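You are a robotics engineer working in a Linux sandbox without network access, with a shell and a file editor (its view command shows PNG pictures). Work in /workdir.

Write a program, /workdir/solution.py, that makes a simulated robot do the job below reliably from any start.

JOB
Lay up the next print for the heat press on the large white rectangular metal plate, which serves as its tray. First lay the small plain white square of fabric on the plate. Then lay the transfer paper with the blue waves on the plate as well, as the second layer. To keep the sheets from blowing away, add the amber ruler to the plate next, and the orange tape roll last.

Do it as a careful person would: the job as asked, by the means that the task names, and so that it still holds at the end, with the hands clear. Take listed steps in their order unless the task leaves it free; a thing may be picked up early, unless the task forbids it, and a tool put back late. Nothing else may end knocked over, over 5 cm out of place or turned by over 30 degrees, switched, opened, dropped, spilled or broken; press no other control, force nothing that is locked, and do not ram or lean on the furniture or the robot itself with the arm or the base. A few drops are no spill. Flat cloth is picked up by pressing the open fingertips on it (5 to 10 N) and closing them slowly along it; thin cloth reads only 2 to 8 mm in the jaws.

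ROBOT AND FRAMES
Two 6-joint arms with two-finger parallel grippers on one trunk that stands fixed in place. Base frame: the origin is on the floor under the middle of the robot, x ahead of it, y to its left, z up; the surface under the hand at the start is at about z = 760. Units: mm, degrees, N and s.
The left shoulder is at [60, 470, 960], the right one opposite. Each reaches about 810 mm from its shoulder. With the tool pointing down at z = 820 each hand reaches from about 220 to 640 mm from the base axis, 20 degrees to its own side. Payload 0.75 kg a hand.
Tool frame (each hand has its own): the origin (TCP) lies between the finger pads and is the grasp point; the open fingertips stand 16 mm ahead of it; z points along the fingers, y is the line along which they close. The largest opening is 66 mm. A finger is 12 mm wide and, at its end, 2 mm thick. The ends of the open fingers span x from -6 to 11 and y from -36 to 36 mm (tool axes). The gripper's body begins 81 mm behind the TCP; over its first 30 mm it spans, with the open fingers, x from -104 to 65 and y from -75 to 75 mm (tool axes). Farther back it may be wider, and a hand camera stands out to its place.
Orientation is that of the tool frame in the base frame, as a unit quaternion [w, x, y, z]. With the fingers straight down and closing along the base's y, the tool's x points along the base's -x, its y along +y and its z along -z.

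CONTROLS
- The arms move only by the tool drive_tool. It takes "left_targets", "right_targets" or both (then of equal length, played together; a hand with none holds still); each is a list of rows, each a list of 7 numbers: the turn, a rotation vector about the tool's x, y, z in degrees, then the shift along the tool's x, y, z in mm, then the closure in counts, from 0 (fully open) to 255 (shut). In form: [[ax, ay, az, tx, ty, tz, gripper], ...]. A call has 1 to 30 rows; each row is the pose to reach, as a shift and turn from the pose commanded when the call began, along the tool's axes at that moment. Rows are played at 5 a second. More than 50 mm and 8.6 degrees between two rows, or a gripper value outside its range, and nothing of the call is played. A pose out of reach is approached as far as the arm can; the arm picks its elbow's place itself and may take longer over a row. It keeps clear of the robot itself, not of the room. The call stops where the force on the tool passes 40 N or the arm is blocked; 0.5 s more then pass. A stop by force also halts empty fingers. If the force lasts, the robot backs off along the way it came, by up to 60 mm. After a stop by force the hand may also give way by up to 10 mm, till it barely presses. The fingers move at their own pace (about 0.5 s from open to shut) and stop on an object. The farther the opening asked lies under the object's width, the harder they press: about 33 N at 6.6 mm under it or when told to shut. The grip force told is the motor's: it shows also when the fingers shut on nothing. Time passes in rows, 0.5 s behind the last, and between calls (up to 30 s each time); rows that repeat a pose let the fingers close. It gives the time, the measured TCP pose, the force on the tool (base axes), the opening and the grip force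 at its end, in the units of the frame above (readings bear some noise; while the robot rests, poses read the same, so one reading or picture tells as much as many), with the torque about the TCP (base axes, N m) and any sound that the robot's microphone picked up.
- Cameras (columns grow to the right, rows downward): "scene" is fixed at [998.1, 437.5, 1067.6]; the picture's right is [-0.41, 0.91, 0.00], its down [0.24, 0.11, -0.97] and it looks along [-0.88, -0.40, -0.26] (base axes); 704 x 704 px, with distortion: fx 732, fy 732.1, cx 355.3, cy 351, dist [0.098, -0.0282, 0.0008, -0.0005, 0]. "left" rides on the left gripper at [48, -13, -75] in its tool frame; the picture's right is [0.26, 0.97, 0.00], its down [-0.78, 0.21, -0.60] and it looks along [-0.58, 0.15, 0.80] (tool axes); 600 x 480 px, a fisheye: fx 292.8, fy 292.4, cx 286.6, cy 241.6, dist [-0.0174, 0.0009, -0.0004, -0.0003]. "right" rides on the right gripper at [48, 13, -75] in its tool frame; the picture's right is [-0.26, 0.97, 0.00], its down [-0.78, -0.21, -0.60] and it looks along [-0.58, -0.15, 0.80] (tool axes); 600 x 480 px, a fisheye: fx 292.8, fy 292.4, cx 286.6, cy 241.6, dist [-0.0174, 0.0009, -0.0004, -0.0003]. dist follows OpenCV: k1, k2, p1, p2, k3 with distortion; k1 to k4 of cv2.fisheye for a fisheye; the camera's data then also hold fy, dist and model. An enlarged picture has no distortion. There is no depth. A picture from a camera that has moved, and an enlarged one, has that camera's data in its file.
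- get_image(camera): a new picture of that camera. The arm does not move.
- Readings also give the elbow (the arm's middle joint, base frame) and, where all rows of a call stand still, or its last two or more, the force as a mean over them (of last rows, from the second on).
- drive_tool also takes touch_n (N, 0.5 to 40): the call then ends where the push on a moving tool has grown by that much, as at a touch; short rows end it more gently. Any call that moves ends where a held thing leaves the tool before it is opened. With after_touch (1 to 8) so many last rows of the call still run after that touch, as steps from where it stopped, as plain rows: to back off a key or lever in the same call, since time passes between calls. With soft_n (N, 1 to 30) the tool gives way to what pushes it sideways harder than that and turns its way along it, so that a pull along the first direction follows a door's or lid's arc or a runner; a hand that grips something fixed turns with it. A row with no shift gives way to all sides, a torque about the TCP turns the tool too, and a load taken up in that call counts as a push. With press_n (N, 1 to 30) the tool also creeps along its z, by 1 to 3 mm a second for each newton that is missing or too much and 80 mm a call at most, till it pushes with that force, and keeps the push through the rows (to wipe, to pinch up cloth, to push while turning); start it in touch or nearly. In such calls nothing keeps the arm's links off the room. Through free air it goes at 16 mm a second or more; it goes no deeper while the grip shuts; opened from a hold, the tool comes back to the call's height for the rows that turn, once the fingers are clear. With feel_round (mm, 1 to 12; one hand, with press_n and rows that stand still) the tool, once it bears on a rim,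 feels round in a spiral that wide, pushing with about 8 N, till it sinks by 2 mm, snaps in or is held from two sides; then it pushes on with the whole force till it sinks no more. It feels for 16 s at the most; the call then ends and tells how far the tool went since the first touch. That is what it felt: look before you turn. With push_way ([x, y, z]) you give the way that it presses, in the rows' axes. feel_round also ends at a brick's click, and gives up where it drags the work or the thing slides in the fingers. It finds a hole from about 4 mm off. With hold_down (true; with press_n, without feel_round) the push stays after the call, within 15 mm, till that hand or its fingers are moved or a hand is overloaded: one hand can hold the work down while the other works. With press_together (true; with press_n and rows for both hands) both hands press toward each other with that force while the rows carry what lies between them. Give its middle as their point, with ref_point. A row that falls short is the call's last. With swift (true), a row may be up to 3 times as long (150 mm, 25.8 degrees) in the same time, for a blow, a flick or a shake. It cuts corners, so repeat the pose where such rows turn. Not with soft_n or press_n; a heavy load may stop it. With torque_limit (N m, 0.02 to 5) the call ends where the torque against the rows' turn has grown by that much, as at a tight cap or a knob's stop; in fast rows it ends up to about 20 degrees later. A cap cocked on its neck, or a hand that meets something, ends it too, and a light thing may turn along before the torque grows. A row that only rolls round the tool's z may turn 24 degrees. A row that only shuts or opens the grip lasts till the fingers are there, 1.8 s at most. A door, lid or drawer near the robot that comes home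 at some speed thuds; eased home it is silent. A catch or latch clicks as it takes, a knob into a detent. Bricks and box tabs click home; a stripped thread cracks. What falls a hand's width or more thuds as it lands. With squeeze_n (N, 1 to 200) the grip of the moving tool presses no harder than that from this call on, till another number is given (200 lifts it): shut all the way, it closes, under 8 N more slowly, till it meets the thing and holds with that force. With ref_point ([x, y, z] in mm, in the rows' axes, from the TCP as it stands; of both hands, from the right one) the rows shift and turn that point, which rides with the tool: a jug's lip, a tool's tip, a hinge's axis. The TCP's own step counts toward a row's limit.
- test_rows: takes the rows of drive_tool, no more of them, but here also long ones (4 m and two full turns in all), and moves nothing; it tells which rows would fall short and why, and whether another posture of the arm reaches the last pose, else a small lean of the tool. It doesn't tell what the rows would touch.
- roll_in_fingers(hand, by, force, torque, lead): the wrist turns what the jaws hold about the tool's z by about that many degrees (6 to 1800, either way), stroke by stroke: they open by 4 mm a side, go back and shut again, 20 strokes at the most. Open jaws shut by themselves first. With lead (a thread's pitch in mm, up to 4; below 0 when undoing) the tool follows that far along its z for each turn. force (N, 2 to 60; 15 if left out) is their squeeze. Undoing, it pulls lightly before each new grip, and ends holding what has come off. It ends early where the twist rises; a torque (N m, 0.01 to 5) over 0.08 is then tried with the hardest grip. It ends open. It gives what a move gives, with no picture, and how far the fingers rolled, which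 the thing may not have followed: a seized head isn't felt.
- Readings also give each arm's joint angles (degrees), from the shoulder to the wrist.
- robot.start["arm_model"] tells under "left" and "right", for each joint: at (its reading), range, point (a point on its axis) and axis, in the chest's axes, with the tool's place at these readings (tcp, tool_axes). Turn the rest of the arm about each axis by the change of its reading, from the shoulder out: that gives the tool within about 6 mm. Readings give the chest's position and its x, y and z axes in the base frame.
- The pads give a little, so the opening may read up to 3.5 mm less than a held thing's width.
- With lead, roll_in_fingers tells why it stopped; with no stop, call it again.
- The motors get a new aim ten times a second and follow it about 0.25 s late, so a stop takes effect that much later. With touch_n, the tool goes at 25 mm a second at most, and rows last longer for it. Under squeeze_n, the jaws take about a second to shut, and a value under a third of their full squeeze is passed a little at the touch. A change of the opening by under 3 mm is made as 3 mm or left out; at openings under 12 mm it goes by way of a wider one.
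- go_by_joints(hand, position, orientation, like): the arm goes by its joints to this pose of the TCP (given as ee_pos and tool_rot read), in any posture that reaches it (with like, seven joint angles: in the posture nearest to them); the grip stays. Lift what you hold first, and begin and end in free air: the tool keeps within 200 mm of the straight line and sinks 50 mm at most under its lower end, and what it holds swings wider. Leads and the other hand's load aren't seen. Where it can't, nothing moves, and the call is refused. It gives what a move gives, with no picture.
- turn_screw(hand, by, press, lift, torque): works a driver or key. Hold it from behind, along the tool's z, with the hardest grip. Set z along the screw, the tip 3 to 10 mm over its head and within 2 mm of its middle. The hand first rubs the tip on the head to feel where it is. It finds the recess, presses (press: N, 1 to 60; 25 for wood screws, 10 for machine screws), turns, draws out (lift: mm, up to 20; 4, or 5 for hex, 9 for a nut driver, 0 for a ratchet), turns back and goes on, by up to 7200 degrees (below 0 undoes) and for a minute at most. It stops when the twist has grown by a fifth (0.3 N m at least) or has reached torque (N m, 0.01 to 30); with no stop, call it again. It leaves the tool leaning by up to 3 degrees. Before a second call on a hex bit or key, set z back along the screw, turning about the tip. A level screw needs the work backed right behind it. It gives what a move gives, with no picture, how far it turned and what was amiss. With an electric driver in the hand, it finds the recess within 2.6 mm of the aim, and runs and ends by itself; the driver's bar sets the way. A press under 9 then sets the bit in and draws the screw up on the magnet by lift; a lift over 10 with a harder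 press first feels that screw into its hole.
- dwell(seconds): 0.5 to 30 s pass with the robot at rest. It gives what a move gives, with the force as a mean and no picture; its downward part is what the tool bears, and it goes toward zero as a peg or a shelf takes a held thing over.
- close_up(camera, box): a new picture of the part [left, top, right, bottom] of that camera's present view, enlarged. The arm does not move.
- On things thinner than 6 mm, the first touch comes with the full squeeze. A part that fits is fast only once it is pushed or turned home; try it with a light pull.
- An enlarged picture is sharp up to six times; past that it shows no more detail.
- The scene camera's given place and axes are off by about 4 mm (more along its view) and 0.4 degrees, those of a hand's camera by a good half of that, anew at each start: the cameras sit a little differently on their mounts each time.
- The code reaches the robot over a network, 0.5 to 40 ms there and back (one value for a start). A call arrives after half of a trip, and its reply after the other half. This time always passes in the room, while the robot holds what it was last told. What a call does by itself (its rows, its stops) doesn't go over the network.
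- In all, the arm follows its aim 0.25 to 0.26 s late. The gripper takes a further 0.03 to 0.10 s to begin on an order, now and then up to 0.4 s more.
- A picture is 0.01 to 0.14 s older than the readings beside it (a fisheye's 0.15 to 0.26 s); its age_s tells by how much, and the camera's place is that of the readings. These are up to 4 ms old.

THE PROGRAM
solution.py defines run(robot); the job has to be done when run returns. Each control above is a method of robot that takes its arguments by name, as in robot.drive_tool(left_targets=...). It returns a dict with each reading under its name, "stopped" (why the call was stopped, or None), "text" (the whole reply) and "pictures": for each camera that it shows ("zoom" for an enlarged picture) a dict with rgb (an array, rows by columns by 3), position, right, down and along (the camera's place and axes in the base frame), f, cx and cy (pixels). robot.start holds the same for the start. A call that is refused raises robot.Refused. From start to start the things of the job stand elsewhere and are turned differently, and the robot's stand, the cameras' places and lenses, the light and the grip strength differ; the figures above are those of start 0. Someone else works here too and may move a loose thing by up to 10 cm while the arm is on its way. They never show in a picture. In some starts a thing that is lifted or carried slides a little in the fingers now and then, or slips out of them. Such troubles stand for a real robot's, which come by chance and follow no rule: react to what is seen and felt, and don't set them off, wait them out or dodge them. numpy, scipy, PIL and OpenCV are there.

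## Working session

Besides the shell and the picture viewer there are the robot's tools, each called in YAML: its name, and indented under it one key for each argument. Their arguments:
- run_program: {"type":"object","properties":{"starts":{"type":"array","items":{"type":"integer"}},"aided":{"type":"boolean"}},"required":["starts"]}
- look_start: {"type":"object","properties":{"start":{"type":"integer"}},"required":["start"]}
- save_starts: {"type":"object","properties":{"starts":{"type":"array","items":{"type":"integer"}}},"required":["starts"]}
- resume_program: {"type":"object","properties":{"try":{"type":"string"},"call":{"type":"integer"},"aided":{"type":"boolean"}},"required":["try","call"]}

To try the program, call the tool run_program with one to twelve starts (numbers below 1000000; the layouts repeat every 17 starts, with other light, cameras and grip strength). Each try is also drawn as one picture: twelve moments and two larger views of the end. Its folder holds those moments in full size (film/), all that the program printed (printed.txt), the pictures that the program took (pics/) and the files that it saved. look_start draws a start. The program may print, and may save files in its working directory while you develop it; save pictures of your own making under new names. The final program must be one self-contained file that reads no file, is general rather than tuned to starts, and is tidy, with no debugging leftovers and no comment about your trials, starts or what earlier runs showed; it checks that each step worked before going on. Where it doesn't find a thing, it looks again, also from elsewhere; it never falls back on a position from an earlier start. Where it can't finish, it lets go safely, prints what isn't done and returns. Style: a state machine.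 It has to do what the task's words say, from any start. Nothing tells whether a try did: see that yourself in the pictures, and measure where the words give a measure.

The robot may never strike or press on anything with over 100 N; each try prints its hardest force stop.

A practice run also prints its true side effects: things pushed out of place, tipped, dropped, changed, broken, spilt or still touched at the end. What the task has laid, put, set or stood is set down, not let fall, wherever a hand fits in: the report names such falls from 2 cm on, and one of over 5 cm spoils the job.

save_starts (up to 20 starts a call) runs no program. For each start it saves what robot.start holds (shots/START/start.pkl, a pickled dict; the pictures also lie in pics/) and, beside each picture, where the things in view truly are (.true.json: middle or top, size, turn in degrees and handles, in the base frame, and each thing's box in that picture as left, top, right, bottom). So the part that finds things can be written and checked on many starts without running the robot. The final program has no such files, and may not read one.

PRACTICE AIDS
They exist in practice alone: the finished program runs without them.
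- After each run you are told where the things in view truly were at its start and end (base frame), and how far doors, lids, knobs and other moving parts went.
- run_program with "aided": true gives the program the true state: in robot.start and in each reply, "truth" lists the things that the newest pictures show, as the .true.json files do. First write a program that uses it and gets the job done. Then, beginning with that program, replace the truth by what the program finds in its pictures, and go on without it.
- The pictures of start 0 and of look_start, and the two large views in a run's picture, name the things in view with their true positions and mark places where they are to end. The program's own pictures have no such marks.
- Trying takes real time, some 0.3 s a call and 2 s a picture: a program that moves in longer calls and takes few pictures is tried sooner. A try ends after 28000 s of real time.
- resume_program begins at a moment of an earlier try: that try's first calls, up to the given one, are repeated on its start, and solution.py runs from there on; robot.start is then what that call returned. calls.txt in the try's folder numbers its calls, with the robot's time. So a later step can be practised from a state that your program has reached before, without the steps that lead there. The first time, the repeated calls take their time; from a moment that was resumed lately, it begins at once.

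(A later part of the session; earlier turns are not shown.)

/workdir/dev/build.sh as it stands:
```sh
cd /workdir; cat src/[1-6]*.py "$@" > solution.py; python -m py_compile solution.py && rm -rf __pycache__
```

resume_program:
  try: "040_start624"
  call: 71
  aided: true

```text
start 624: the program ran to its end; ended at 277 s after 79 calls; force stops 0; side effects: none; picture: runs/044_start624/film.png
truly, at the start (base frame, mm): blank fabric patch middle [490.0, -90.0, 761.0], its own corners [[447.0, -48.0, 761.0], [453.0, -138.0, 761.0], [533.0, -132.0, 761.0], [527.0, -42.0, 761.0]], 100% lying open; blank photo plate middle [467.0, 55.0, 761.0], turned -77.0 degrees; wave transfer middle [370.0, -90.0, 760.0], its own corners [[325.0, -36.0, 760.0], [316.0, -136.0, 760.0], [415.0, -144.0, 760.0], [424.0, -45.0, 760.0]], 100% lying open; amber ruler middle [618.0, 220.0, 761.0], turned -90.0 degrees; heat tape roll middle [476.0, 234.0, 766.0], turned -7.0 degrees; flower transfer middle [620.0, 470.0, 760.0], its own corners [[565.0, 514.0, 760.0], [576.0, 415.0, 760.0], [675.0, 425.0, 760.0], [665.0, 525.0, 760.0]], 100% lying open; lint roller middle [721.0, 110.0, 786.0], turned -86.0 degrees; sticky roll middle [724.0, 56.0, 786.0], turned to 0.0 degrees (shut 0.0, open 360.0)
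truly, at the end (base frame, mm): blank fabric patch middle [468.0, 54.0, 762.0], its own corners [[411.0, 72.0, 762.0], [456.0, -5.0, 762.0], [525.0, 36.0, 762.0], [479.0, 113.0, 762.0]], 100% lying open; blank photo plate middle [467.0, 55.0, 761.0], turned -77.0 degrees; wave transfer middle [461.0, 53.0, 764.0], its own corners [[437.0, -10.0, 764.0], [524.0, 26.0, 761.0], [487.0, 118.0, 763.0], [395.0, 78.0, 763.0]], 100% lying open; amber ruler middle [459.0, 65.0, 764.0], turned 17.0 degrees; heat tape roll middle [472.0, 42.0, 774.0], turned -58.0 degrees; flower transfer middle [620.0, 470.0, 760.0], its own corners [[565.0, 514.0, 760.0], [576.0, 415.0, 760.0], [675.0, 425.0, 760.0], [665.0, 525.0, 760.0]], 100% lying open
truly, parts that move: sticky roll turns from 0 (shut) to 360 (open) degrees: 0 at the start, 0 to 0 on the way, 0 at the end
The print is laid up.
```

```bash
cd /workdir && grep -E "STOP|->|END| T | H |slide" runs/044_start624/out.txt | cut -c1-200
```

```text
  7 PLAN -> APPROACH DRAG ruler left grip [-45.0, 0.0] y60 o14 lean 30/30 berth [606.0, 254.0, -90.0] tw -14/-16 st 557/467 cost 16.1
 14 APPROACH -> DRAG 
 17    press [3.0] {'rows': 24, 'slide': [-85.24, 31.25]} (614.7 294.5 h5.3 y-30.9 l32.1 r0.71) w 13.9 ff 0.1 F [17.8, -3.7, 9.1]
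 19 DRAG -> CHECK 
 24       T fab 1 0 y13 open 1.00 top 3 cz [2, 2, 2, 2] | wav -5 0 y1 open 1.00 top 15 cz [4, 3, 3, 4] | rul 171 155 y-14 z [0, 3] tilt 0 => sound 2 known True [172.0, 156.0, -104.0] 150x28
 24 CHECK -> PLAN 
 24 PLAN -> APPROACH LAY ruler left grip [-20.0, 0.0] y0 o48 lean 15/15 berth [0.0, 25.0, 0.0] tw -76/62 st 573/530 cost 5.9
 32 APPROACH -> GRASP 
 38       H rul at 603 244 y-90 onplate 175 154 y-13 z [45, 49] tilt 1 | held err [-1, 2] y0 grip [-19.0, 1.0] -1
 38 GRASP -> CARRY 
 42       H rul at 451 77 y13 onplate -11 25 y0 z [41, 44] tilt 0 | held err [0, 0] y1 grip [-19.0, 1.0] -1
 42 CARRY -> LAY 
 45       H rul at 460 79 y12 onplate -1 25 y-1 z [3, 7] tilt 1 | held err [1, 0] y1 grip [-19.0, 1.0] 0
 47 LAY -> CHECK 
 50       T fab 2 0 y14 open 1.00 top 3 cz [2, 2, 2, 2] | wav -4 1 y2 open 1.00 top 15 cz [4, 4, 3, 3] | rul -1 25 y0 z [3, 6] tilt 0 => sound 3 
 50 CHECK -> PLAN 
 50 PLAN -> APPROACH LAY tape roll left grip [-21.0, -36.0] y330 o32 lean 10/10 berth [-0.0, -12.0, 300.0] tw 4/-30 st 452/546 cost 0.6
 56 APPROACH -> GRASP 
 62       H tap at 477 230 y-7 onplate 49 168 y-20 z [43, 56] tilt 1 | held err [-1, 2] y8 grip [-17.0, -37.0] 330
 62 GRASP -> CARRY 
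 64       H tap at 471 49 y-55 onplate 3 -7 y22 z [42, 56] tilt 1 | held err [0, 1] y8 grip [-18.0, -38.0] 330
 65 CARRY -> LAY 
 70       H tap at 470 43 y-55 onplate 0 -12 y22 z [9, 23] tilt 1 | held err [1, 0] y8 grip [-18.0, -37.0] 330
 72 LAY -> CHECK 
 75       T wav -7 -1 y10 open 1.00 top 14 cz [4, 1, 3, 3] | rul -6 12 y4 z [3, 6] tilt 0 | tap 2 -14 y19 z [5, 24] tilt 3 => sound 4 
 75 CHECK -> PLAN 
 75 PLAN -> FINISH 
 76 FINISH -> DONE 
 76 END pla at 467 55 y13 onpl fab 1 -1 y18 open 1.00 top 2 cz [2, 2, 2, 2] | wav -7 -1 y10 open 1.00 top 14 cz [4, 1, 3, 3] | rul -6 12 y4 z [3, 6] tilt 0 | tap 2 -14 y19 z [5, 24] tilt 3
```

```bash
cd /workdir && sh dev/build.sh && cp solution.py dev/final_candidate.py && wc -l solution.py && awk 'length>120' solution.py | wc -l; grep -nE "open\(|truth|pickle|imwrite|start [0-9]|TODO|debug" solution.py; python -m pyflakes solution.py 2>&1 | head; ls runs | sed 's/.*start//' | sort -n | uniq | tail -5; md5sum solution.py
```

```text
1578 solution.py
0
python3.13: No module named pyflakes
624
625
626
627
628
7daec8b715c607360cfd914d519117af  solution.py
```

run_program:
  starts: [700,701,702,703,704,705,706,707,708,709,710,711]

```text
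start 700: the program ran to its end; ended at 226 s after 119 calls; force stops 0; side effects: none; picture: runs/045_start700/film.png
truly, at the start (base frame, mm): blank fabric patch middle [490.0, -40.0, 761.0], its own corners [[447.0, 2.0, 761.0], [453.0, -88.0, 761.0], [533.0, -82.0, 761.0], [527.0, 8.0, 761.0]], 100% lying open; blank photo plate middle [346.0, 215.0, 761.0], turned -11.0 degrees; wave transfer middle [370.0, -40.0, 760.0], its own corners [[325.0, 14.0, 760.0], [316.0, -86.0, 760.0], [415.0, -94.0, 760.0], [424.0, 5.0, 760.0]], 100% lying open; amber ruler middle [438.0, 559.0, 761.0], turned -124.0 degrees; heat tape roll middle [332.0, 423.0, 766.0], turned -46.0 degrees; lint roller middle [573.0, 329.0, 786.0], turned -86.0 degrees; sticky roll middle [576.0, 275.0, 786.0], turned to 0.0 degrees (shut 0.0, open 360.0); flower transfer middle [620.0, 520.0, 760.0], its own corners [[565.0, 564.0, 760.0], [576.0, 465.0, 760.0], [675.0, 475.0, 760.0], [665.0, 575.0, 760.0]], 100% lying open
truly, at the end (base frame, mm): blank fabric patch middle [346.0, 220.0, 762.0], its own corners [[298.0, 185.0, 763.0], [387.0, 176.0, 762.0], [394.0, 256.0, 762.0], [305.0, 264.0, 762.0]], 100% lying open; blank photo plate middle [346.0, 215.0, 761.0], turned -11.0 degrees; wave transfer middle [351.0, 213.0, 764.0], its own corners [[305.0, 263.0, 763.0], [298.0, 170.0, 761.0], [396.0, 160.0, 763.0], [403.0, 260.0, 763.0]], 100% lying open; amber ruler middle [364.0, 211.0, 764.0], turned 78.0 degrees; heat tape roll middle [333.0, 216.0, 775.0], turned -51.0 degrees; lint roller middle [573.0, 329.0, 786.0], turned -86.0 degrees; flower transfer middle [620.0, 520.0, 760.0], its own corners [[565.0, 564.0, 760.0], [576.0, 465.0, 760.0],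 [675.0, 475.0, 760.0], [665.0, 575.0, 760.0]], 100% lying open; sticky roll middle [576.0, 275.0, 786.0], turned to 0.0 degrees (shut 0.0, open 360.0)
truly, parts that move: sticky roll turns from 0 (shut) to 360 (open) degrees: 0 at the start, 0 to 0 on the way, 0 at the end
The print is laid up.

start 701: the program ran to its end; ended at 212 s after 113 calls; force stops 0; side effects: none; picture: runs/045_start701/film.png
truly, at the start (base frame, mm): blank fabric patch middle [440.0, -140.0, 761.0], its own corners [[397.0, -98.0, 761.0], [403.0, -188.0, 761.0], [483.0, -182.0, 761.0], [477.0, -92.0, 761.0]], 100% lying open; blank photo plate middle [339.0, 19.0, 761.0], turned 121.0 degrees; wave transfer middle [320.0, -140.0, 760.0], its own corners [[275.0, -86.0, 760.0], [266.0, -186.0, 760.0], [365.0, -194.0, 760.0], [374.0, -95.0, 760.0]], 100% lying open; amber ruler middle [416.0, 234.0, 761.0], turned -151.0 degrees; heat tape roll middle [255.0, 268.0, 766.0], turned 37.0 degrees; lint roller middle [523.0, 106.0, 786.0], turned -86.0 degrees; sticky roll middle [526.0, 52.0, 786.0], turned to 0.0 degrees (shut 0.0, open 360.0); flower transfer middle [570.0, 420.0, 760.0], its own corners [[515.0, 464.0, 760.0], [526.0, 365.0, 760.0], [625.0, 375.0, 760.0], [615.0, 475.0, 760.0]], 100% lying open
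truly, at the end (base frame, mm): blank fabric patch middle [343.0, 22.0, 762.0], its own corners [[284.0, 28.0, 762.0], [344.0, -38.0, 762.0], [403.0, 17.0, 762.0], [341.0, 82.0, 762.0]], 100% lying open; blank photo plate middle [339.0, 19.0, 761.0], turned 121.0 degrees; wave transfer middle [339.0, 21.0, 765.0], its own corners [[354.0, 89.0, 763.0], [271.0, 33.0, 762.0], [333.0, -44.0, 761.0], [401.0, 1.0, 761.0]], 98% lying open; amber ruler middle [323.0, 42.0, 765.0], turned -149.0 degrees; heat tape roll middle [345.0, 9.0, 773.0], turned 6.0 degrees; flower transfer middle [570.0, 420.0, 760.0], its own corners [[515.0, 464.0, 760.0], [526.0, 365.0, 760.0], [625.0, 375.0, 760.0], [615.0, 475.0, 760.0]], 100% lying open; lint roller middle [523.0, 106.0, 786.0], turned -86.0 degrees
truly, parts that move: sticky roll turns from 0 (shut) to 360 (open) degrees: 0 at the start, 0 to 0 on the way, 0 at the end
The print is laid up.

start 702: the program ran to its end; ended at 228 s after 124 calls; force stops 0; side effects: none; picture: runs/045_start702/film.png
truly, at the start (base frame, mm): blank fabric patch middle [490.0, -40.0, 761.0], its own corners [[447.0, 2.0, 761.0], [453.0, -88.0, 761.0], [533.0, -82.0, 761.0], [527.0, 8.0, 761.0]], 100% lying open; blank photo plate middle [389.0, 114.0, 761.0], turned 82.0 degrees; wave transfer middle [370.0, -40.0, 760.0], its own corners [[325.0, 14.0, 760.0], [316.0, -86.0, 760.0], [415.0, -94.0, 760.0], [424.0, 5.0, 760.0]], 100% lying open; amber ruler middle [440.0, 492.0, 761.0], turned -42.0 degrees; heat tape roll middle [395.0, 283.0, 766.0], turned -12.0 degrees; lint roller middle [573.0, 247.0, 786.0], turned -86.0 degrees; sticky roll middle [576.0, 193.0, 786.0], turned to 0.0 degrees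 (shut 0.0, open 360.0); flower transfer middle [620.0, 520.0, 760.0], its own corners [[565.0, 564.0, 760.0], [576.0, 465.0, 760.0], [675.0, 475.0, 760.0], [665.0, 575.0, 760.0]], 100% lying open
truly, at the end (base frame, mm): blank fabric patch middle [382.0, 127.0, 762.0], its own corners [[330.0, 97.0, 762.0], [418.0, 79.0, 762.0], [435.0, 156.0, 762.0], [346.0, 174.0, 763.0]], 100% lying open; blank photo plate middle [389.0, 114.0, 761.0], turned 82.0 degrees; wave transfer middle [389.0, 114.0, 764.0], its own corners [[352.0, 171.0, 763.0], [331.0, 75.0, 762.0], [429.0, 56.0, 762.0], [444.0, 154.0, 762.0]], 100% lying open; amber ruler middle [384.0, 93.0, 764.0], turned -9.0 degrees; heat tape roll middle [391.0, 125.0, 775.0], turned -78.0 degrees; flower transfer middle [620.0, 520.0, 760.0], its own corners [[565.0, 564.0, 760.0], [576.0, 465.0, 760.0], [675.0, 475.0, 760.0], [665.0, 575.0, 760.0]], 100% lying open; lint roller middle [573.0, 247.0, 786.0], turned -86.0 degrees; sticky roll middle [576.0, 193.0, 786.0], turned to 0.0 degrees (shut 0.0, open 360.0)
truly, parts that move: sticky roll turns from 0 (shut) to 360 (open) degrees: 0 at the start, 0 to 0 on the way, 0 at the end
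The print is laid up.

start 703: the program ran to its end; ended at 210 s after 115 calls; force stops 0; side effects: none; picture: runs/045_start703/film.png
truly, at the start (base frame, mm): blank fabric patch middle [490.0, -40.0, 761.0], its own corners [[447.0, 2.0, 761.0], [453.0, -88.0, 761.0], [533.0, -82.0, 761.0], [527.0, 8.0, 761.0]], 100% lying open; blank photo plate middle [367.0, 104.0, 761.0], turned 72.0 degrees; wave transfer middle [370.0, -40.0, 760.0], its own corners [[325.0, 14.0, 760.0], [316.0, -86.0, 760.0], [415.0, -94.0, 760.0], [424.0, 5.0, 760.0]], 100% lying open; amber ruler middle [498.0, 255.0, 761.0], turned -80.0 degrees; heat tape roll middle [351.0, 292.0, 766.0], turned 173.0 degrees; lint roller middle [616.0, 160.0, 786.0], turned -86.0 degrees; sticky roll middle [619.0, 106.0, 786.0], turned to 0.0 degrees (shut 0.0, open 360.0); flower transfer middle [620.0, 520.0, 760.0], its own corners [[565.0, 564.0, 760.0], [576.0, 465.0, 760.0], [675.0, 475.0, 760.0], [665.0, 575.0, 760.0]], 100% lying open
truly, at the end (base frame, mm): blank fabric patch middle [372.0, 111.0, 762.0], its own corners [[317.0, 89.0, 762.0], [401.0, 58.0, 762.0], [428.0, 134.0, 762.0], [343.0, 163.0, 762.0]], 100% lying open; blank photo plate middle [367.0, 104.0, 761.0], turned 72.0 degrees; wave transfer middle [369.0, 108.0, 765.0], its own corners [[313.0, 75.0, 761.0], [386.0, 48.0, 761.0], [433.0, 133.0, 763.0], [339.0, 169.0, 762.0]], 96% lying open; amber ruler middle [377.0, 138.0, 765.0], turned -17.0 degrees; heat tape roll middle [363.0, 101.0, 776.0], turned 115.0 degrees; flower transfer middle [620.0, 520.0, 760.0], its own corners [[565.0, 564.0, 760.0], [576.0, 465.0, 760.0], [675.0, 475.0, 760.0], [665.0, 575.0, 760.0]],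 100% lying open
truly, parts that move: sticky roll turns from 0 (shut) to 360 (open) degrees: 0 at the start, 0 to 0 on the way, 0 at the end
The print is laid up.

start 704: the program ran to its end; ended at 203 s after 108 calls; force stops 0; side effects: none; picture: runs/045_start704/film.png
truly, at the start (base frame, mm): blank fabric patch middle [440.0, -40.0, 761.0], its own corners [[397.0, 2.0, 761.0], [403.0, -88.0, 761.0], [483.0, -82.0, 761.0], [477.0, 8.0, 761.0]], 100% lying open; blank photo plate middle [385.0, 150.0, 761.0], turned 74.0 degrees; wave transfer middle [320.0, -40.0, 760.0], its own corners [[275.0, 14.0, 760.0], [266.0, -86.0, 760.0], [365.0, -94.0, 760.0], [374.0, 5.0, 760.0]], 100% lying open; amber ruler middle [437.0, 456.0, 761.0], turned -33.0 degrees; heat tape roll middle [254.0, 387.0, 766.0], turned -177.0 degrees; lint roller middle [523.0, 225.0, 786.0], turned -86.0 degrees; flower transfer middle [570.0, 520.0, 760.0], its own corners [[515.0, 564.0, 760.0], [526.0, 465.0, 760.0], [625.0, 475.0, 760.0], [615.0, 575.0, 760.0]], 100% lying open; sticky roll middle [526.0, 171.0, 786.0], turned to 0.0 degrees (shut 0.0, open 360.0)
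truly, at the end (base frame, mm): blank fabric patch middle [383.0, 150.0, 762.0], its own corners [[359.0, 206.0, 762.0], [331.0, 120.0, 762.0], [407.0, 95.0, 762.0], [435.0, 181.0, 762.0]], 100% lying open; blank photo plate middle [385.0, 150.0, 761.0], turned 74.0 degrees; wave transfer middle [387.0, 152.0, 764.0], its own corners [[330.0, 116.0, 763.0], [419.0, 92.0, 764.0], [448.0, 187.0, 763.0], [351.0, 211.0, 763.0]], 100% lying open; amber ruler middle [390.0, 170.0, 764.0], turned -16.0 degrees; heat tape roll middle [380.0, 136.0, 775.0], turned 88.0 degrees; flower transfer middle [570.0, 520.0, 760.0], its own corners [[515.0, 564.0, 760.0], [526.0, 465.0, 760.0], [625.0, 475.0, 760.0], [615.0, 575.0, 760.0]], 100% lying open; lint roller middle [523.0, 225.0, 786.0], turned -86.0 degrees; sticky roll middle [526.0, 171.0, 786.0], turned to 0.0 degrees (shut 0.0, open 360.0)
truly, parts that move: sticky roll turns from 0 (shut) to 360 (open) degrees: 0 at the start, 0 to 0 on the way, 0 at the end
The print is laid up.

start 705: the program ran to its end; ended at 210 s after 111 calls; force stops 0; side effects: none; picture: runs/045_start705/film.png
truly, at the start (base frame, mm): blank fabric patch middle [440.0, -90.0, 761.0], its own corners [[397.0, -48.0, 761.0], [403.0, -138.0, 761.0], [483.0, -132.0, 761.0], [477.0, -42.0, 761.0]], 100% lying open; blank photo plate middle [431.0, 50.0, 761.0], turned -90.0 degrees; wave transfer middle [320.0, -90.0, 760.0], its own corners [[275.0, -36.0, 760.0], [266.0, -135.0, 760.0], [365.0, -144.0, 760.0], [374.0, -45.0, 760.0]], 100% lying open; amber ruler middle [501.0, 220.0, 761.0], turned -90.0 degrees; heat tape roll middle [362.0, 201.0, 766.0], turned 175.0 degrees; lint roller middle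 [604.0, 110.0, 786.0], turned -86.0 degrees; sticky roll middle [607.0, 56.0, 786.0], turned to 0.0 degrees (shut 0.0, open 360.0); flower transfer middle [570.0, 470.0, 760.0], its own corners [[515.0, 514.0, 760.0], [526.0, 415.0, 760.0], [625.0, 426.0, 760.0], [614.0, 525.0, 760.0]], 100% lying open
truly, at the end (base frame, mm): blank fabric patch middle [434.0, 56.0, 762.0], its own corners [[388.0, 94.0, 765.0], [402.0, 6.0, 762.0], [480.0, 18.0, 762.0], [466.0, 107.0, 762.0]], 100% lying open; blank photo plate middle [431.0, 50.0, 761.0], turned -90.0 degrees; wave transfer middle [424.0, 58.0, 767.0], its own corners [[384.0, 6.0, 761.0], [472.0, 28.0, 777.0], [473.0, 106.0, 762.0], [373.0, 103.0, 769.0]], 93% lying open; amber ruler middle [433.0, 79.0, 768.0], turned -5.0 degrees; heat tape roll middle [433.0, 34.0, 776.0], turned 134.0 degrees; flower transfer middle [570.0, 470.0, 760.0], its own corners [[515.0, 514.0, 760.0], [526.0, 415.0, 760.0], [625.0, 426.0, 760.0], [614.0, 525.0, 760.0]], 100% lying open
truly, parts that move: sticky roll turns from 0 (shut) to 360 (open) degrees: 0 at the start, 0 to 0 on the way, 0 at the end
The print is laid up.

start 706: the program ran to its end; ended at 217 s after 112 calls; force stops 0; side effects: none; picture: runs/045_start706/film.png
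truly, at the start (base frame, mm): blank fabric patch middle [440.0, -90.0, 761.0], its own corners [[397.0, -48.0, 761.0], [403.0, -138.0, 761.0], [483.0, -132.0, 761.0], [477.0, -42.0, 761.0]], 100% lying open; blank photo plate middle [439.0, 51.0, 761.0], turned 81.0 degrees; wave transfer middle [320.0, -90.0, 760.0], its own corners [[275.0, -36.0, 760.0], [266.0, -136.0, 760.0], [365.0, -144.0, 760.0], [374.0, -45.0, 760.0]], 100% lying open; amber ruler middle [425.0, 323.0, 761.0], turned 21.0 degrees; heat tape roll middle [249.0, 213.0, 766.0], turned 136.0 degrees; lint roller middle [586.0, 110.0, 786.0], turned -86.0 degrees; sticky roll middle [589.0, 56.0, 786.0], turned to 0.0 degrees (shut 0.0, open 360.0); flower transfer middle [570.0, 470.0, 760.0], its own corners [[515.0, 514.0, 760.0], [526.0, 415.0, 760.0], [625.0, 425.0, 760.0], [615.0, 525.0, 760.0]], 100% lying open
truly, at the end (base frame, mm): blank fabric patch middle [443.0, 47.0, 762.0], its own corners [[392.0, 79.0, 762.0], [417.0, -7.0, 762.0], [494.0, 16.0, 762.0], [467.0, 102.0, 762.0]], 100% lying open; blank photo plate middle [439.0, 51.0, 761.0], turned 81.0 degrees; wave transfer middle [437.0, 59.0, 764.0], its own corners [[389.0, 12.0, 763.0], [482.0, 8.0, 761.0], [489.0, 107.0, 763.0], [389.0, 110.0, 763.0]], 100% lying open; amber ruler middle [438.0, 74.0, 764.0], turned -9.0 degrees; heat tape roll middle [437.0, 41.0, 775.0], turned 47.0 degrees; flower transfer middle [570.0, 470.0, 760.0], its own corners [[515.0, 514.0, 760.0], [526.0, 415.0, 760.0], [625.0, 425.0, 760.0], [615.0, 525.0, 760.0]], 100% lying open
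truly, parts that move: sticky roll turns from 0 (shut) to 360 (open) degrees: 0 at the start, 0 to 0 on the way, 0 at the end
The print is laid up.

start 707: the program ran to its end; ended at 200 s after 113 calls; force stops 0; side effects: none; picture: runs/045_start707/film.png
truly, at the start (base frame, mm): blank fabric patch middle [490.0, -90.0, 761.0], its own corners [[447.0, -48.0, 761.0], [453.0, -138.0, 761.0], [533.0, -132.0, 761.0], [527.0, -42.0, 761.0]], 100% lying open; blank photo plate middle [447.0, 50.0, 761.0], turned -90.0 degrees; wave transfer middle [370.0, -90.0, 760.0], its own corners [[325.0, -36.0, 760.0], [316.0, -136.0, 760.0], [415.0, -144.0, 760.0], [424.0, -45.0, 760.0]], 100% lying open; amber ruler middle [468.0, 295.0, 761.0], turned -19.0 degrees; heat tape roll middle [437.0, 181.0, 766.0], turned -81.0 degrees; sticky roll middle [623.0, 56.0, 786.0], turned to 0.0 degrees (shut 0.0, open 360.0); lint roller middle [620.0, 110.0, 786.0], turned -86.0 degrees; flower transfer middle [620.0, 470.0, 760.0], its own corners [[565.0, 514.0, 760.0], [576.0, 415.0, 760.0], [675.0, 425.0, 760.0], [665.0, 525.0, 760.0]], 100% lying open
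truly, at the end (base frame, mm): blank fabric patch middle [450.0, 51.0, 762.0], its own corners [[395.0, 73.0, 762.0], [436.0, -7.0, 762.0], [506.0, 30.0, 762.0], [465.0, 109.0, 762.0]], 100% lying open; blank photo plate middle [447.0, 50.0, 761.0], turned -90.0 degrees; wave transfer middle [447.0, 52.0, 764.0], its own corners [[406.0, 0.0, 762.0], [499.0, 8.0, 761.0], [492.0, 106.0, 763.0], [392.0, 95.0, 763.0]], 100% lying open; amber ruler middle [444.0, 69.0, 764.0], turned 0.0 degrees; heat tape roll middle [446.0, 39.0, 775.0], turned -122.0 degrees; flower transfer middle [620.0, 470.0, 760.0], its own corners [[565.0, 514.0, 760.0], [576.0, 415.0, 760.0], [675.0, 425.0, 760.0], [665.0, 525.0, 760.0]], 100% lying open
truly, parts that move: sticky roll turns from 0 (shut) to 360 (open) degrees: 0 at the start, 0 to 0 on the way, 0 at the end
The print is laid up.

start 708: the program ran to its end; ended at 222 s after 112 calls; force stops 0; side effects: none; picture: runs/045_start708/film.png
truly, at the start (base frame, mm): blank fabric patch middle [440.0, -140.0, 761.0], its own corners [[397.0, -98.0, 761.0], [403.0, -188.0, 761.0], [483.0, -182.0, 761.0], [477.0, -92.0, 761.0]], 100% lying open; blank photo plate middle [426.0, 43.0, 761.0], turned 90.0 degrees; wave transfer middle [320.0, -140.0, 760.0], its own corners [[275.0, -86.0, 760.0], [266.0, -185.0, 760.0], [365.0, -194.0, 760.0], [374.0, -95.0, 760.0]], 100% lying open; amber ruler middle [442.0, 324.0, 761.0], turned -143.0 degrees; heat tape roll middle [287.0, 267.0, 766.0], turned -113.0 degrees; lint roller middle [523.0, 153.0, 786.0], turned -86.0 degrees; sticky roll middle [526.0, 99.0, 786.0], turned to 0.0 degrees (shut 0.0, open 360.0); flower transfer middle [570.0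, 420.0, 760.0], its own corners [[515.0, 464.0, 760.0], [526.0, 365.0, 760.0], [625.0, 376.0, 760.0], [614.0, 475.0, 760.0]], 100% lying open
truly, at the end (base frame, mm): blank fabric patch middle [426.0, 44.0, 762.0], its own corners [[381.0, 82.0, 762.0], [393.0, -7.0, 762.0], [473.0, 5.0, 762.0], [459.0, 94.0, 762.0]], 100% lying open; blank photo plate middle [426.0, 43.0, 761.0], turned 89.0 degrees; wave transfer middle [434.0, 42.0, 766.0], its own corners [[480.0, 87.0, 765.0], [390.0, 93.0, 771.0], [384.0, -6.0, 763.0], [484.0, -5.0, 763.0]], 97% lying open; amber ruler middle [425.0, 24.0, 766.0], turned 179.0 degrees; heat tape roll middle [422.0, 53.0, 777.0], turned -152.0 degrees; flower transfer middle [570.0, 420.0, 760.0], its own corners [[515.0, 464.0, 760.0], [526.0, 365.0, 760.0], [625.0, 376.0, 760.0], [614.0, 475.0, 760.0]], 100% lying open; lint roller middle [523.0, 153.0, 786.0], turned -86.0 degrees
truly, parts that move: sticky roll turns from 0 (shut) to 360 (open) degrees: 0 at the start, 0 to 0 on the way, 0 at the end
The print is laid up.

start 709: the program ran to its end; ended at 230 s after 120 calls; force stops 0; side effects: none; picture: runs/045_start709/film.png
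truly, at the start (base frame, mm): blank fabric patch middle [490.0, -90.0, 761.0], its own corners [[447.0, -48.0, 761.0], [453.0, -138.0, 761.0], [533.0, -132.0, 761.0], [527.0, -42.0, 761.0]], 100% lying open; blank photo plate middle [467.0, 55.0, 761.0], turned -77.0 degrees; wave transfer middle [370.0, -90.0, 760.0], its own corners [[325.0, -36.0, 760.0], [316.0, -136.0, 760.0], [415.0, -144.0, 760.0], [424.0, -45.0, 760.0]], 100% lying open; amber ruler middle [618.0, 220.0, 761.0], turned -90.0 degrees; heat tape roll middle [476.0, 234.0, 766.0], turned -7.0 degrees; flower transfer middle [620.0, 470.0, 760.0], its own corners [[565.0, 514.0, 760.0], [576.0, 415.0, 760.0], [675.0, 425.0, 760.0], [665.0, 525.0, 760.0]], 100% lying open; lint roller middle [721.0, 110.0, 786.0], turned -86.0 degrees; sticky roll middle [724.0, 56.0, 786.0], turned to 0.0 degrees (shut 0.0, open 360.0)
truly, at the end (base frame, mm): blank fabric patch middle [471.0, 60.0, 762.0], its own corners [[417.0, 85.0, 762.0], [453.0, 3.0, 762.0], [526.0, 35.0, 762.0], [489.0, 117.0, 763.0]], 100% lying open; blank photo plate middle [467.0, 55.0, 761.0], turned -77.0 degrees; wave transfer middle [474.0, 58.0, 766.0], its own corners [[418.0, 95.0, 776.0], [438.0, -1.0, 762.0], [535.0, 23.0, 765.0], [503.0, 114.0, 786.0]], 100% lying open; amber ruler middle [467.0, 31.0, 766.0], turned 15.0 degrees; heat tape roll middle [464.0, 67.0, 776.0], turned -58.0 degrees; flower transfer middle [620.0, 470.0, 760.0], its own corners [[565.0, 514.0, 760.0], [576.0, 415.0, 760.0], [675.0, 425.0, 760.0], [665.0, 525.0, 760.0]], 100% lying open
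truly, parts that move: sticky roll turns from 0 (shut) to 360 (open) degrees: 0 at the start, 0 to 0 on the way, 0 at the end
The print is laid up.

start 710: the program ran to its end; ended at 201 s after 112 calls; force stops 0; side effects: none; picture: runs/045_start710/film.png
truly, at the start (base frame, mm): blank fabric patch middle [440.0, -40.0, 761.0], its own corners [[397.0, 2.0, 761.0], [403.0, -88.0, 761.0], [483.0, -82.0, 761.0], [477.0, 8.0, 761.0]], 100% lying open; blank photo plate middle [383.0, 147.0, 761.0], turned 76.0 degrees; wave transfer middle [320.0, -40.0, 760.0], its own corners [[275.0, 14.0, 760.0], [266.0, -85.0, 760.0], [365.0, -94.0, 760.0], [374.0, 5.0, 760.0]], 100% lying open; amber ruler middle [370.0, 464.0, 761.0], turned 154.0 degrees; heat tape roll middle [287.0, 307.0, 766.0], turned 104.0 degrees; lint roller middle [523.0, 232.0, 786.0], turned -86.0 degrees; flower transfer middle [570.0, 520.0, 760.0], its own corners [[515.0, 564.0, 760.0], [526.0, 465.0, 760.0], [625.0, 476.0, 760.0], [614.0, 575.0, 760.0]], 100% lying open; sticky roll middle [526.0, 178.0, 786.0], turned to 0.0 degrees (shut 0.0, open 360.0)
truly, at the end (base frame, mm): blank fabric patch middle [387.0, 144.0, 762.0], its own corners [[340.0, 181.0, 762.0], [355.0, 93.0, 762.0], [434.0, 107.0, 762.0], [418.0, 195.0, 762.0]], 100% lying open; blank photo plate middle [383.0, 147.0, 761.0], turned 76.0 degrees; wave transfer middle [383.0, 148.0, 764.0], its own corners [[327.0, 111.0, 761.0], [417.0, 90.0, 761.0], [443.0, 185.0, 763.0], [345.0, 207.0, 762.0]], 100% lying open; amber ruler middle [386.0, 166.0, 765.0], turned 168.0 degrees; heat tape roll middle [380.0, 137.0, 775.0], turned 38.0 degrees; flower transfer middle [570.0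, 520.0, 760.0], its own corners [[515.0, 564.0, 760.0], [526.0, 465.0, 760.0], [625.0, 476.0, 760.0], [614.0, 575.0, 760.0]], 100% lying open; lint roller middle [523.0, 232.0, 786.0], turned -86.0 degrees; sticky roll middle [526.0, 178.0, 786.0], turned to 0.0 degrees (shut 0.0, open 360.0)
truly, parts that move: sticky roll turns from 0 (shut) to 360 (open) degrees: 0 at the start, 0 to 0 on the way, 0 at the end
The print is laid up.

start 711: the program ran to its end; ended at 214 s after 114 calls; force stops 0; side effects: none; picture: runs/045_start711/film.png
truly, at the start (base frame, mm): blank fabric patch middle [440.0, -140.0, 761.0], its own corners [[397.0, -98.0, 761.0], [403.0, -188.0, 761.0], [483.0, -182.0, 761.0], [477.0, -92.0, 761.0]], 100% lying open; blank photo plate middle [474.0, 0.0, 761.0], turned -90.0 degrees; wave transfer middle [320.0, -140.0, 760.0], its own corners [[275.0, -86.0, 760.0], [266.0, -186.0, 760.0], [365.0, -194.0, 760.0], [374.0, -95.0, 760.0]], 100% lying open; amber ruler middle [544.0, 170.0, 761.0], turned -90.0 degrees; heat tape roll middle [440.0, 186.0, 766.0], turned -70.0 degrees; lint roller middle [647.0, 60.0, 786.0], turned -86.0 degrees; sticky roll middle [650.0, 6.0, 786.0], turned to 0.0 degrees (shut 0.0, open 360.0); flower transfer middle [570.0, 420.0, 760.0], its own corners [[515.0, 464.0, 760.0], [526.0, 365.0, 760.0], [625.0, 375.0, 760.0], [615.0, 475.0, 760.0]], 100% lying open
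truly, at the end (base frame, mm): blank fabric patch middle [469.0, -2.0, 762.0], its own corners [[423.0, 37.0, 762.0], [436.0, -51.0, 762.0], [515.0, -40.0, 762.0], [501.0, 49.0, 762.0]], 100% lying open; blank photo plate middle [474.0, 0.0, 761.0], turned -90.0 degrees; wave transfer middle [469.0, 11.0, 764.0], its own corners [[514.0, 65.0, 762.0], [414.0, 55.0, 762.0], [428.0, -43.0, 765.0], [519.0, -33.0, 762.0]], 100% lying open; amber ruler middle [470.0, 24.0, 765.0], turned 0.0 degrees; heat tape roll middle [473.0, -9.0, 775.0], turned -110.0 degrees; flower transfer middle [570.0, 420.0, 760.0], its own corners [[515.0, 464.0, 760.0], [526.0, 365.0, 760.0], [625.0, 375.0, 760.0], [615.0, 475.0, 760.0]], 100% lying open
truly, parts that move: sticky roll turns from 0 (shut) to 360 (open) degrees: 0 at the start, 0 to 0 on the way, 0 at the end
The print is laid up.
```

```bash
cd /workdir && ls runs/045_start709 runs/045_start709/film; ls runs/045_start709/pics | grep png | tail -30 | tr '\n' ' '; cat dev/mp.py
```

```text
runs/045_start709:
calls.txt
film
film.png
pics
printed.txt
solution.py

runs/045_start709/film:
00_0s.png
01_17s.png
02_36s.png
03_43s.png
04_65s.png
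05_84s.png
06_109s.png
07_123s.png
08_150s.png
09_162s.png
10_199s.png
11_230s.png
017_right.png 027_right.png 030_right.png 031_scene.png 036_right.png 045_right.png 050_left.png 052_left.png 056_left.png 067_left.png 070_left.png 071_scene.png 077_left.png 083_left.png 086_left.png 088_left.png 093_left.png 100_left.png 104_left.png 105_scene.png 110_left.png 116_left.png 119_left.png 121_left.png 123_left.png 130_left.png 132_left.png 133_scene.png 139_left.png 145_left.png # mp.py cols file[:box] ... montage
import sys,cv2,numpy as np
cols=int(sys.argv[1]); ims=[]
for a in sys.argv[2:]:
    p=a.split(':'); im=cv2.imread(p[0])
    if len(p)>1: x0,y0,x1,y1=map(int,p[1].split(',')); im=im[y0:y1,x0:x1]
    im=cv2.resize(im,(450,360),interpolation=cv2.INTER_CUBIC); cv2.putText(im,p[0].replace('runs/','').replace('pics/','')[:-4],(4,14),0,.45,(0,255,255)); ims.append(im)
while len(ims)%cols: ims.append(ims[0]*0)
cv2.imwrite('dev/m.png',np.vstack([np.hstack(ims[i:i+cols]) for i in range(0,len(ims),cols)]))
```

View /workdir/runs/045_start709/film.png

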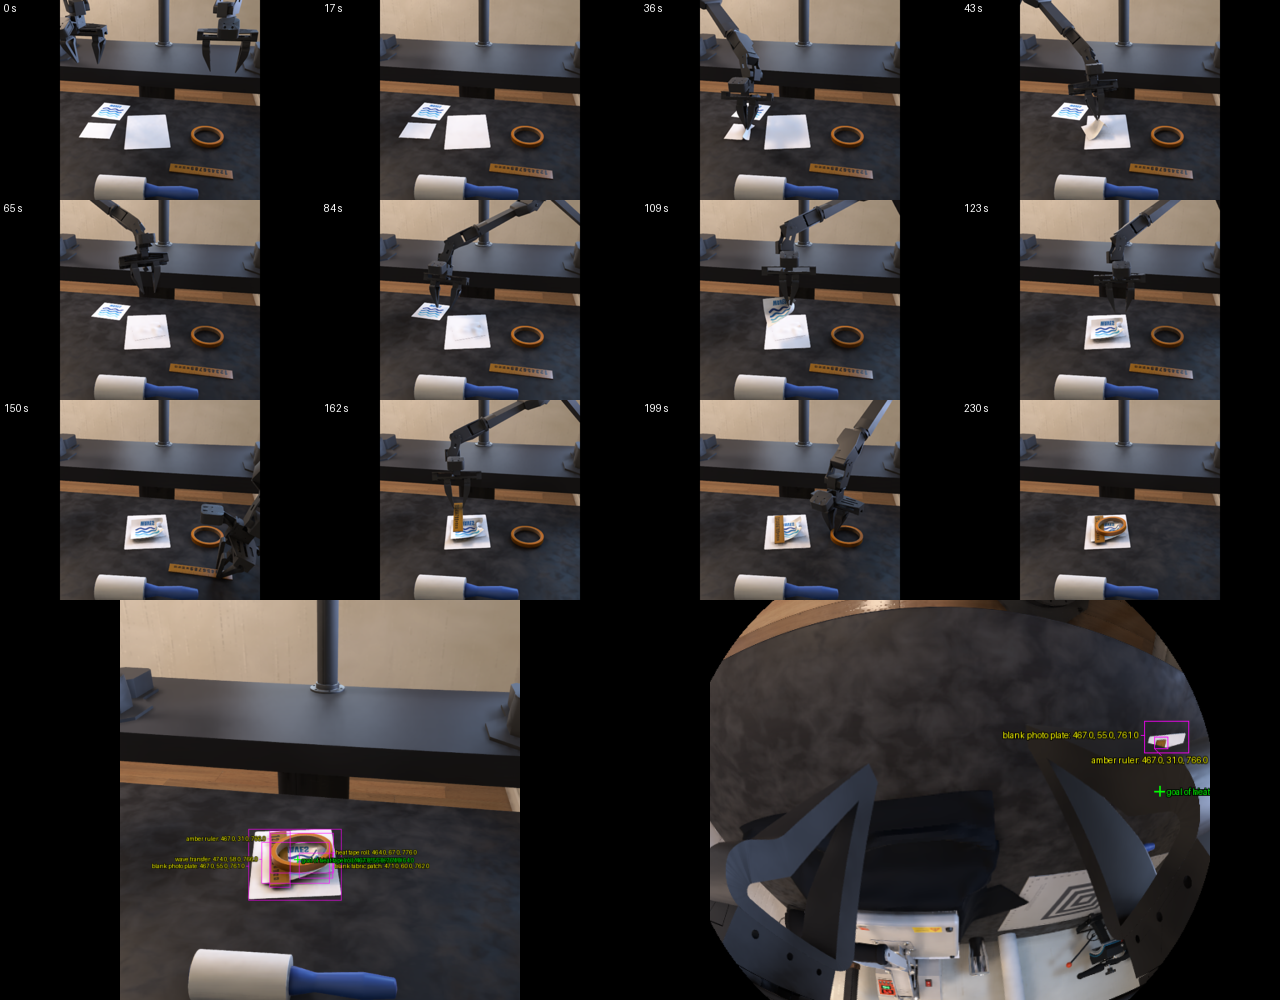

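```bash
cd /workdir && cat > dev/ends.py <<'E'
# ends.py RUN: last hand picture of each try, cropped round the orange things
import sys,glob,cv2,numpy as np
ims=[]
for d in sorted(glob.glob('runs/%s_start*'%sys.argv[1])):
    f=sorted(p for p in glob.glob(d+'/pics/*.png') if 'scene' not in p)[-1]; im=cv2.imread(f); b,g,r=im.astype(int).transpose(2,0,1)
    m=((r-b>0.5*r)&(r>110)&(g>b)); m[260:]=0; m[:,:130]=0; m[:,480:]=0; y,x=np.median(np.argwhere(m),0).astype(int)
    c=cv2.copyMakeBorder(im,100,100,100,100,0)[y:y+200,x:x+200]; c=cv2.resize(c,(340,340),interpolation=cv2.INTER_CUBIC)
    cv2.putText(c,d[-3:],(4,16),0,.55,(0,255,255)); ims.append(c)
while len(ims)%4: ims.append(ims[0]*0)
cv2.imwrite('dev/m.png',np.vstack([np.hstack(ims[i:i+4]) for i in range(0,len(ims),4)]))
E
python dev/ends.py 045
```

```text
(no output)
```

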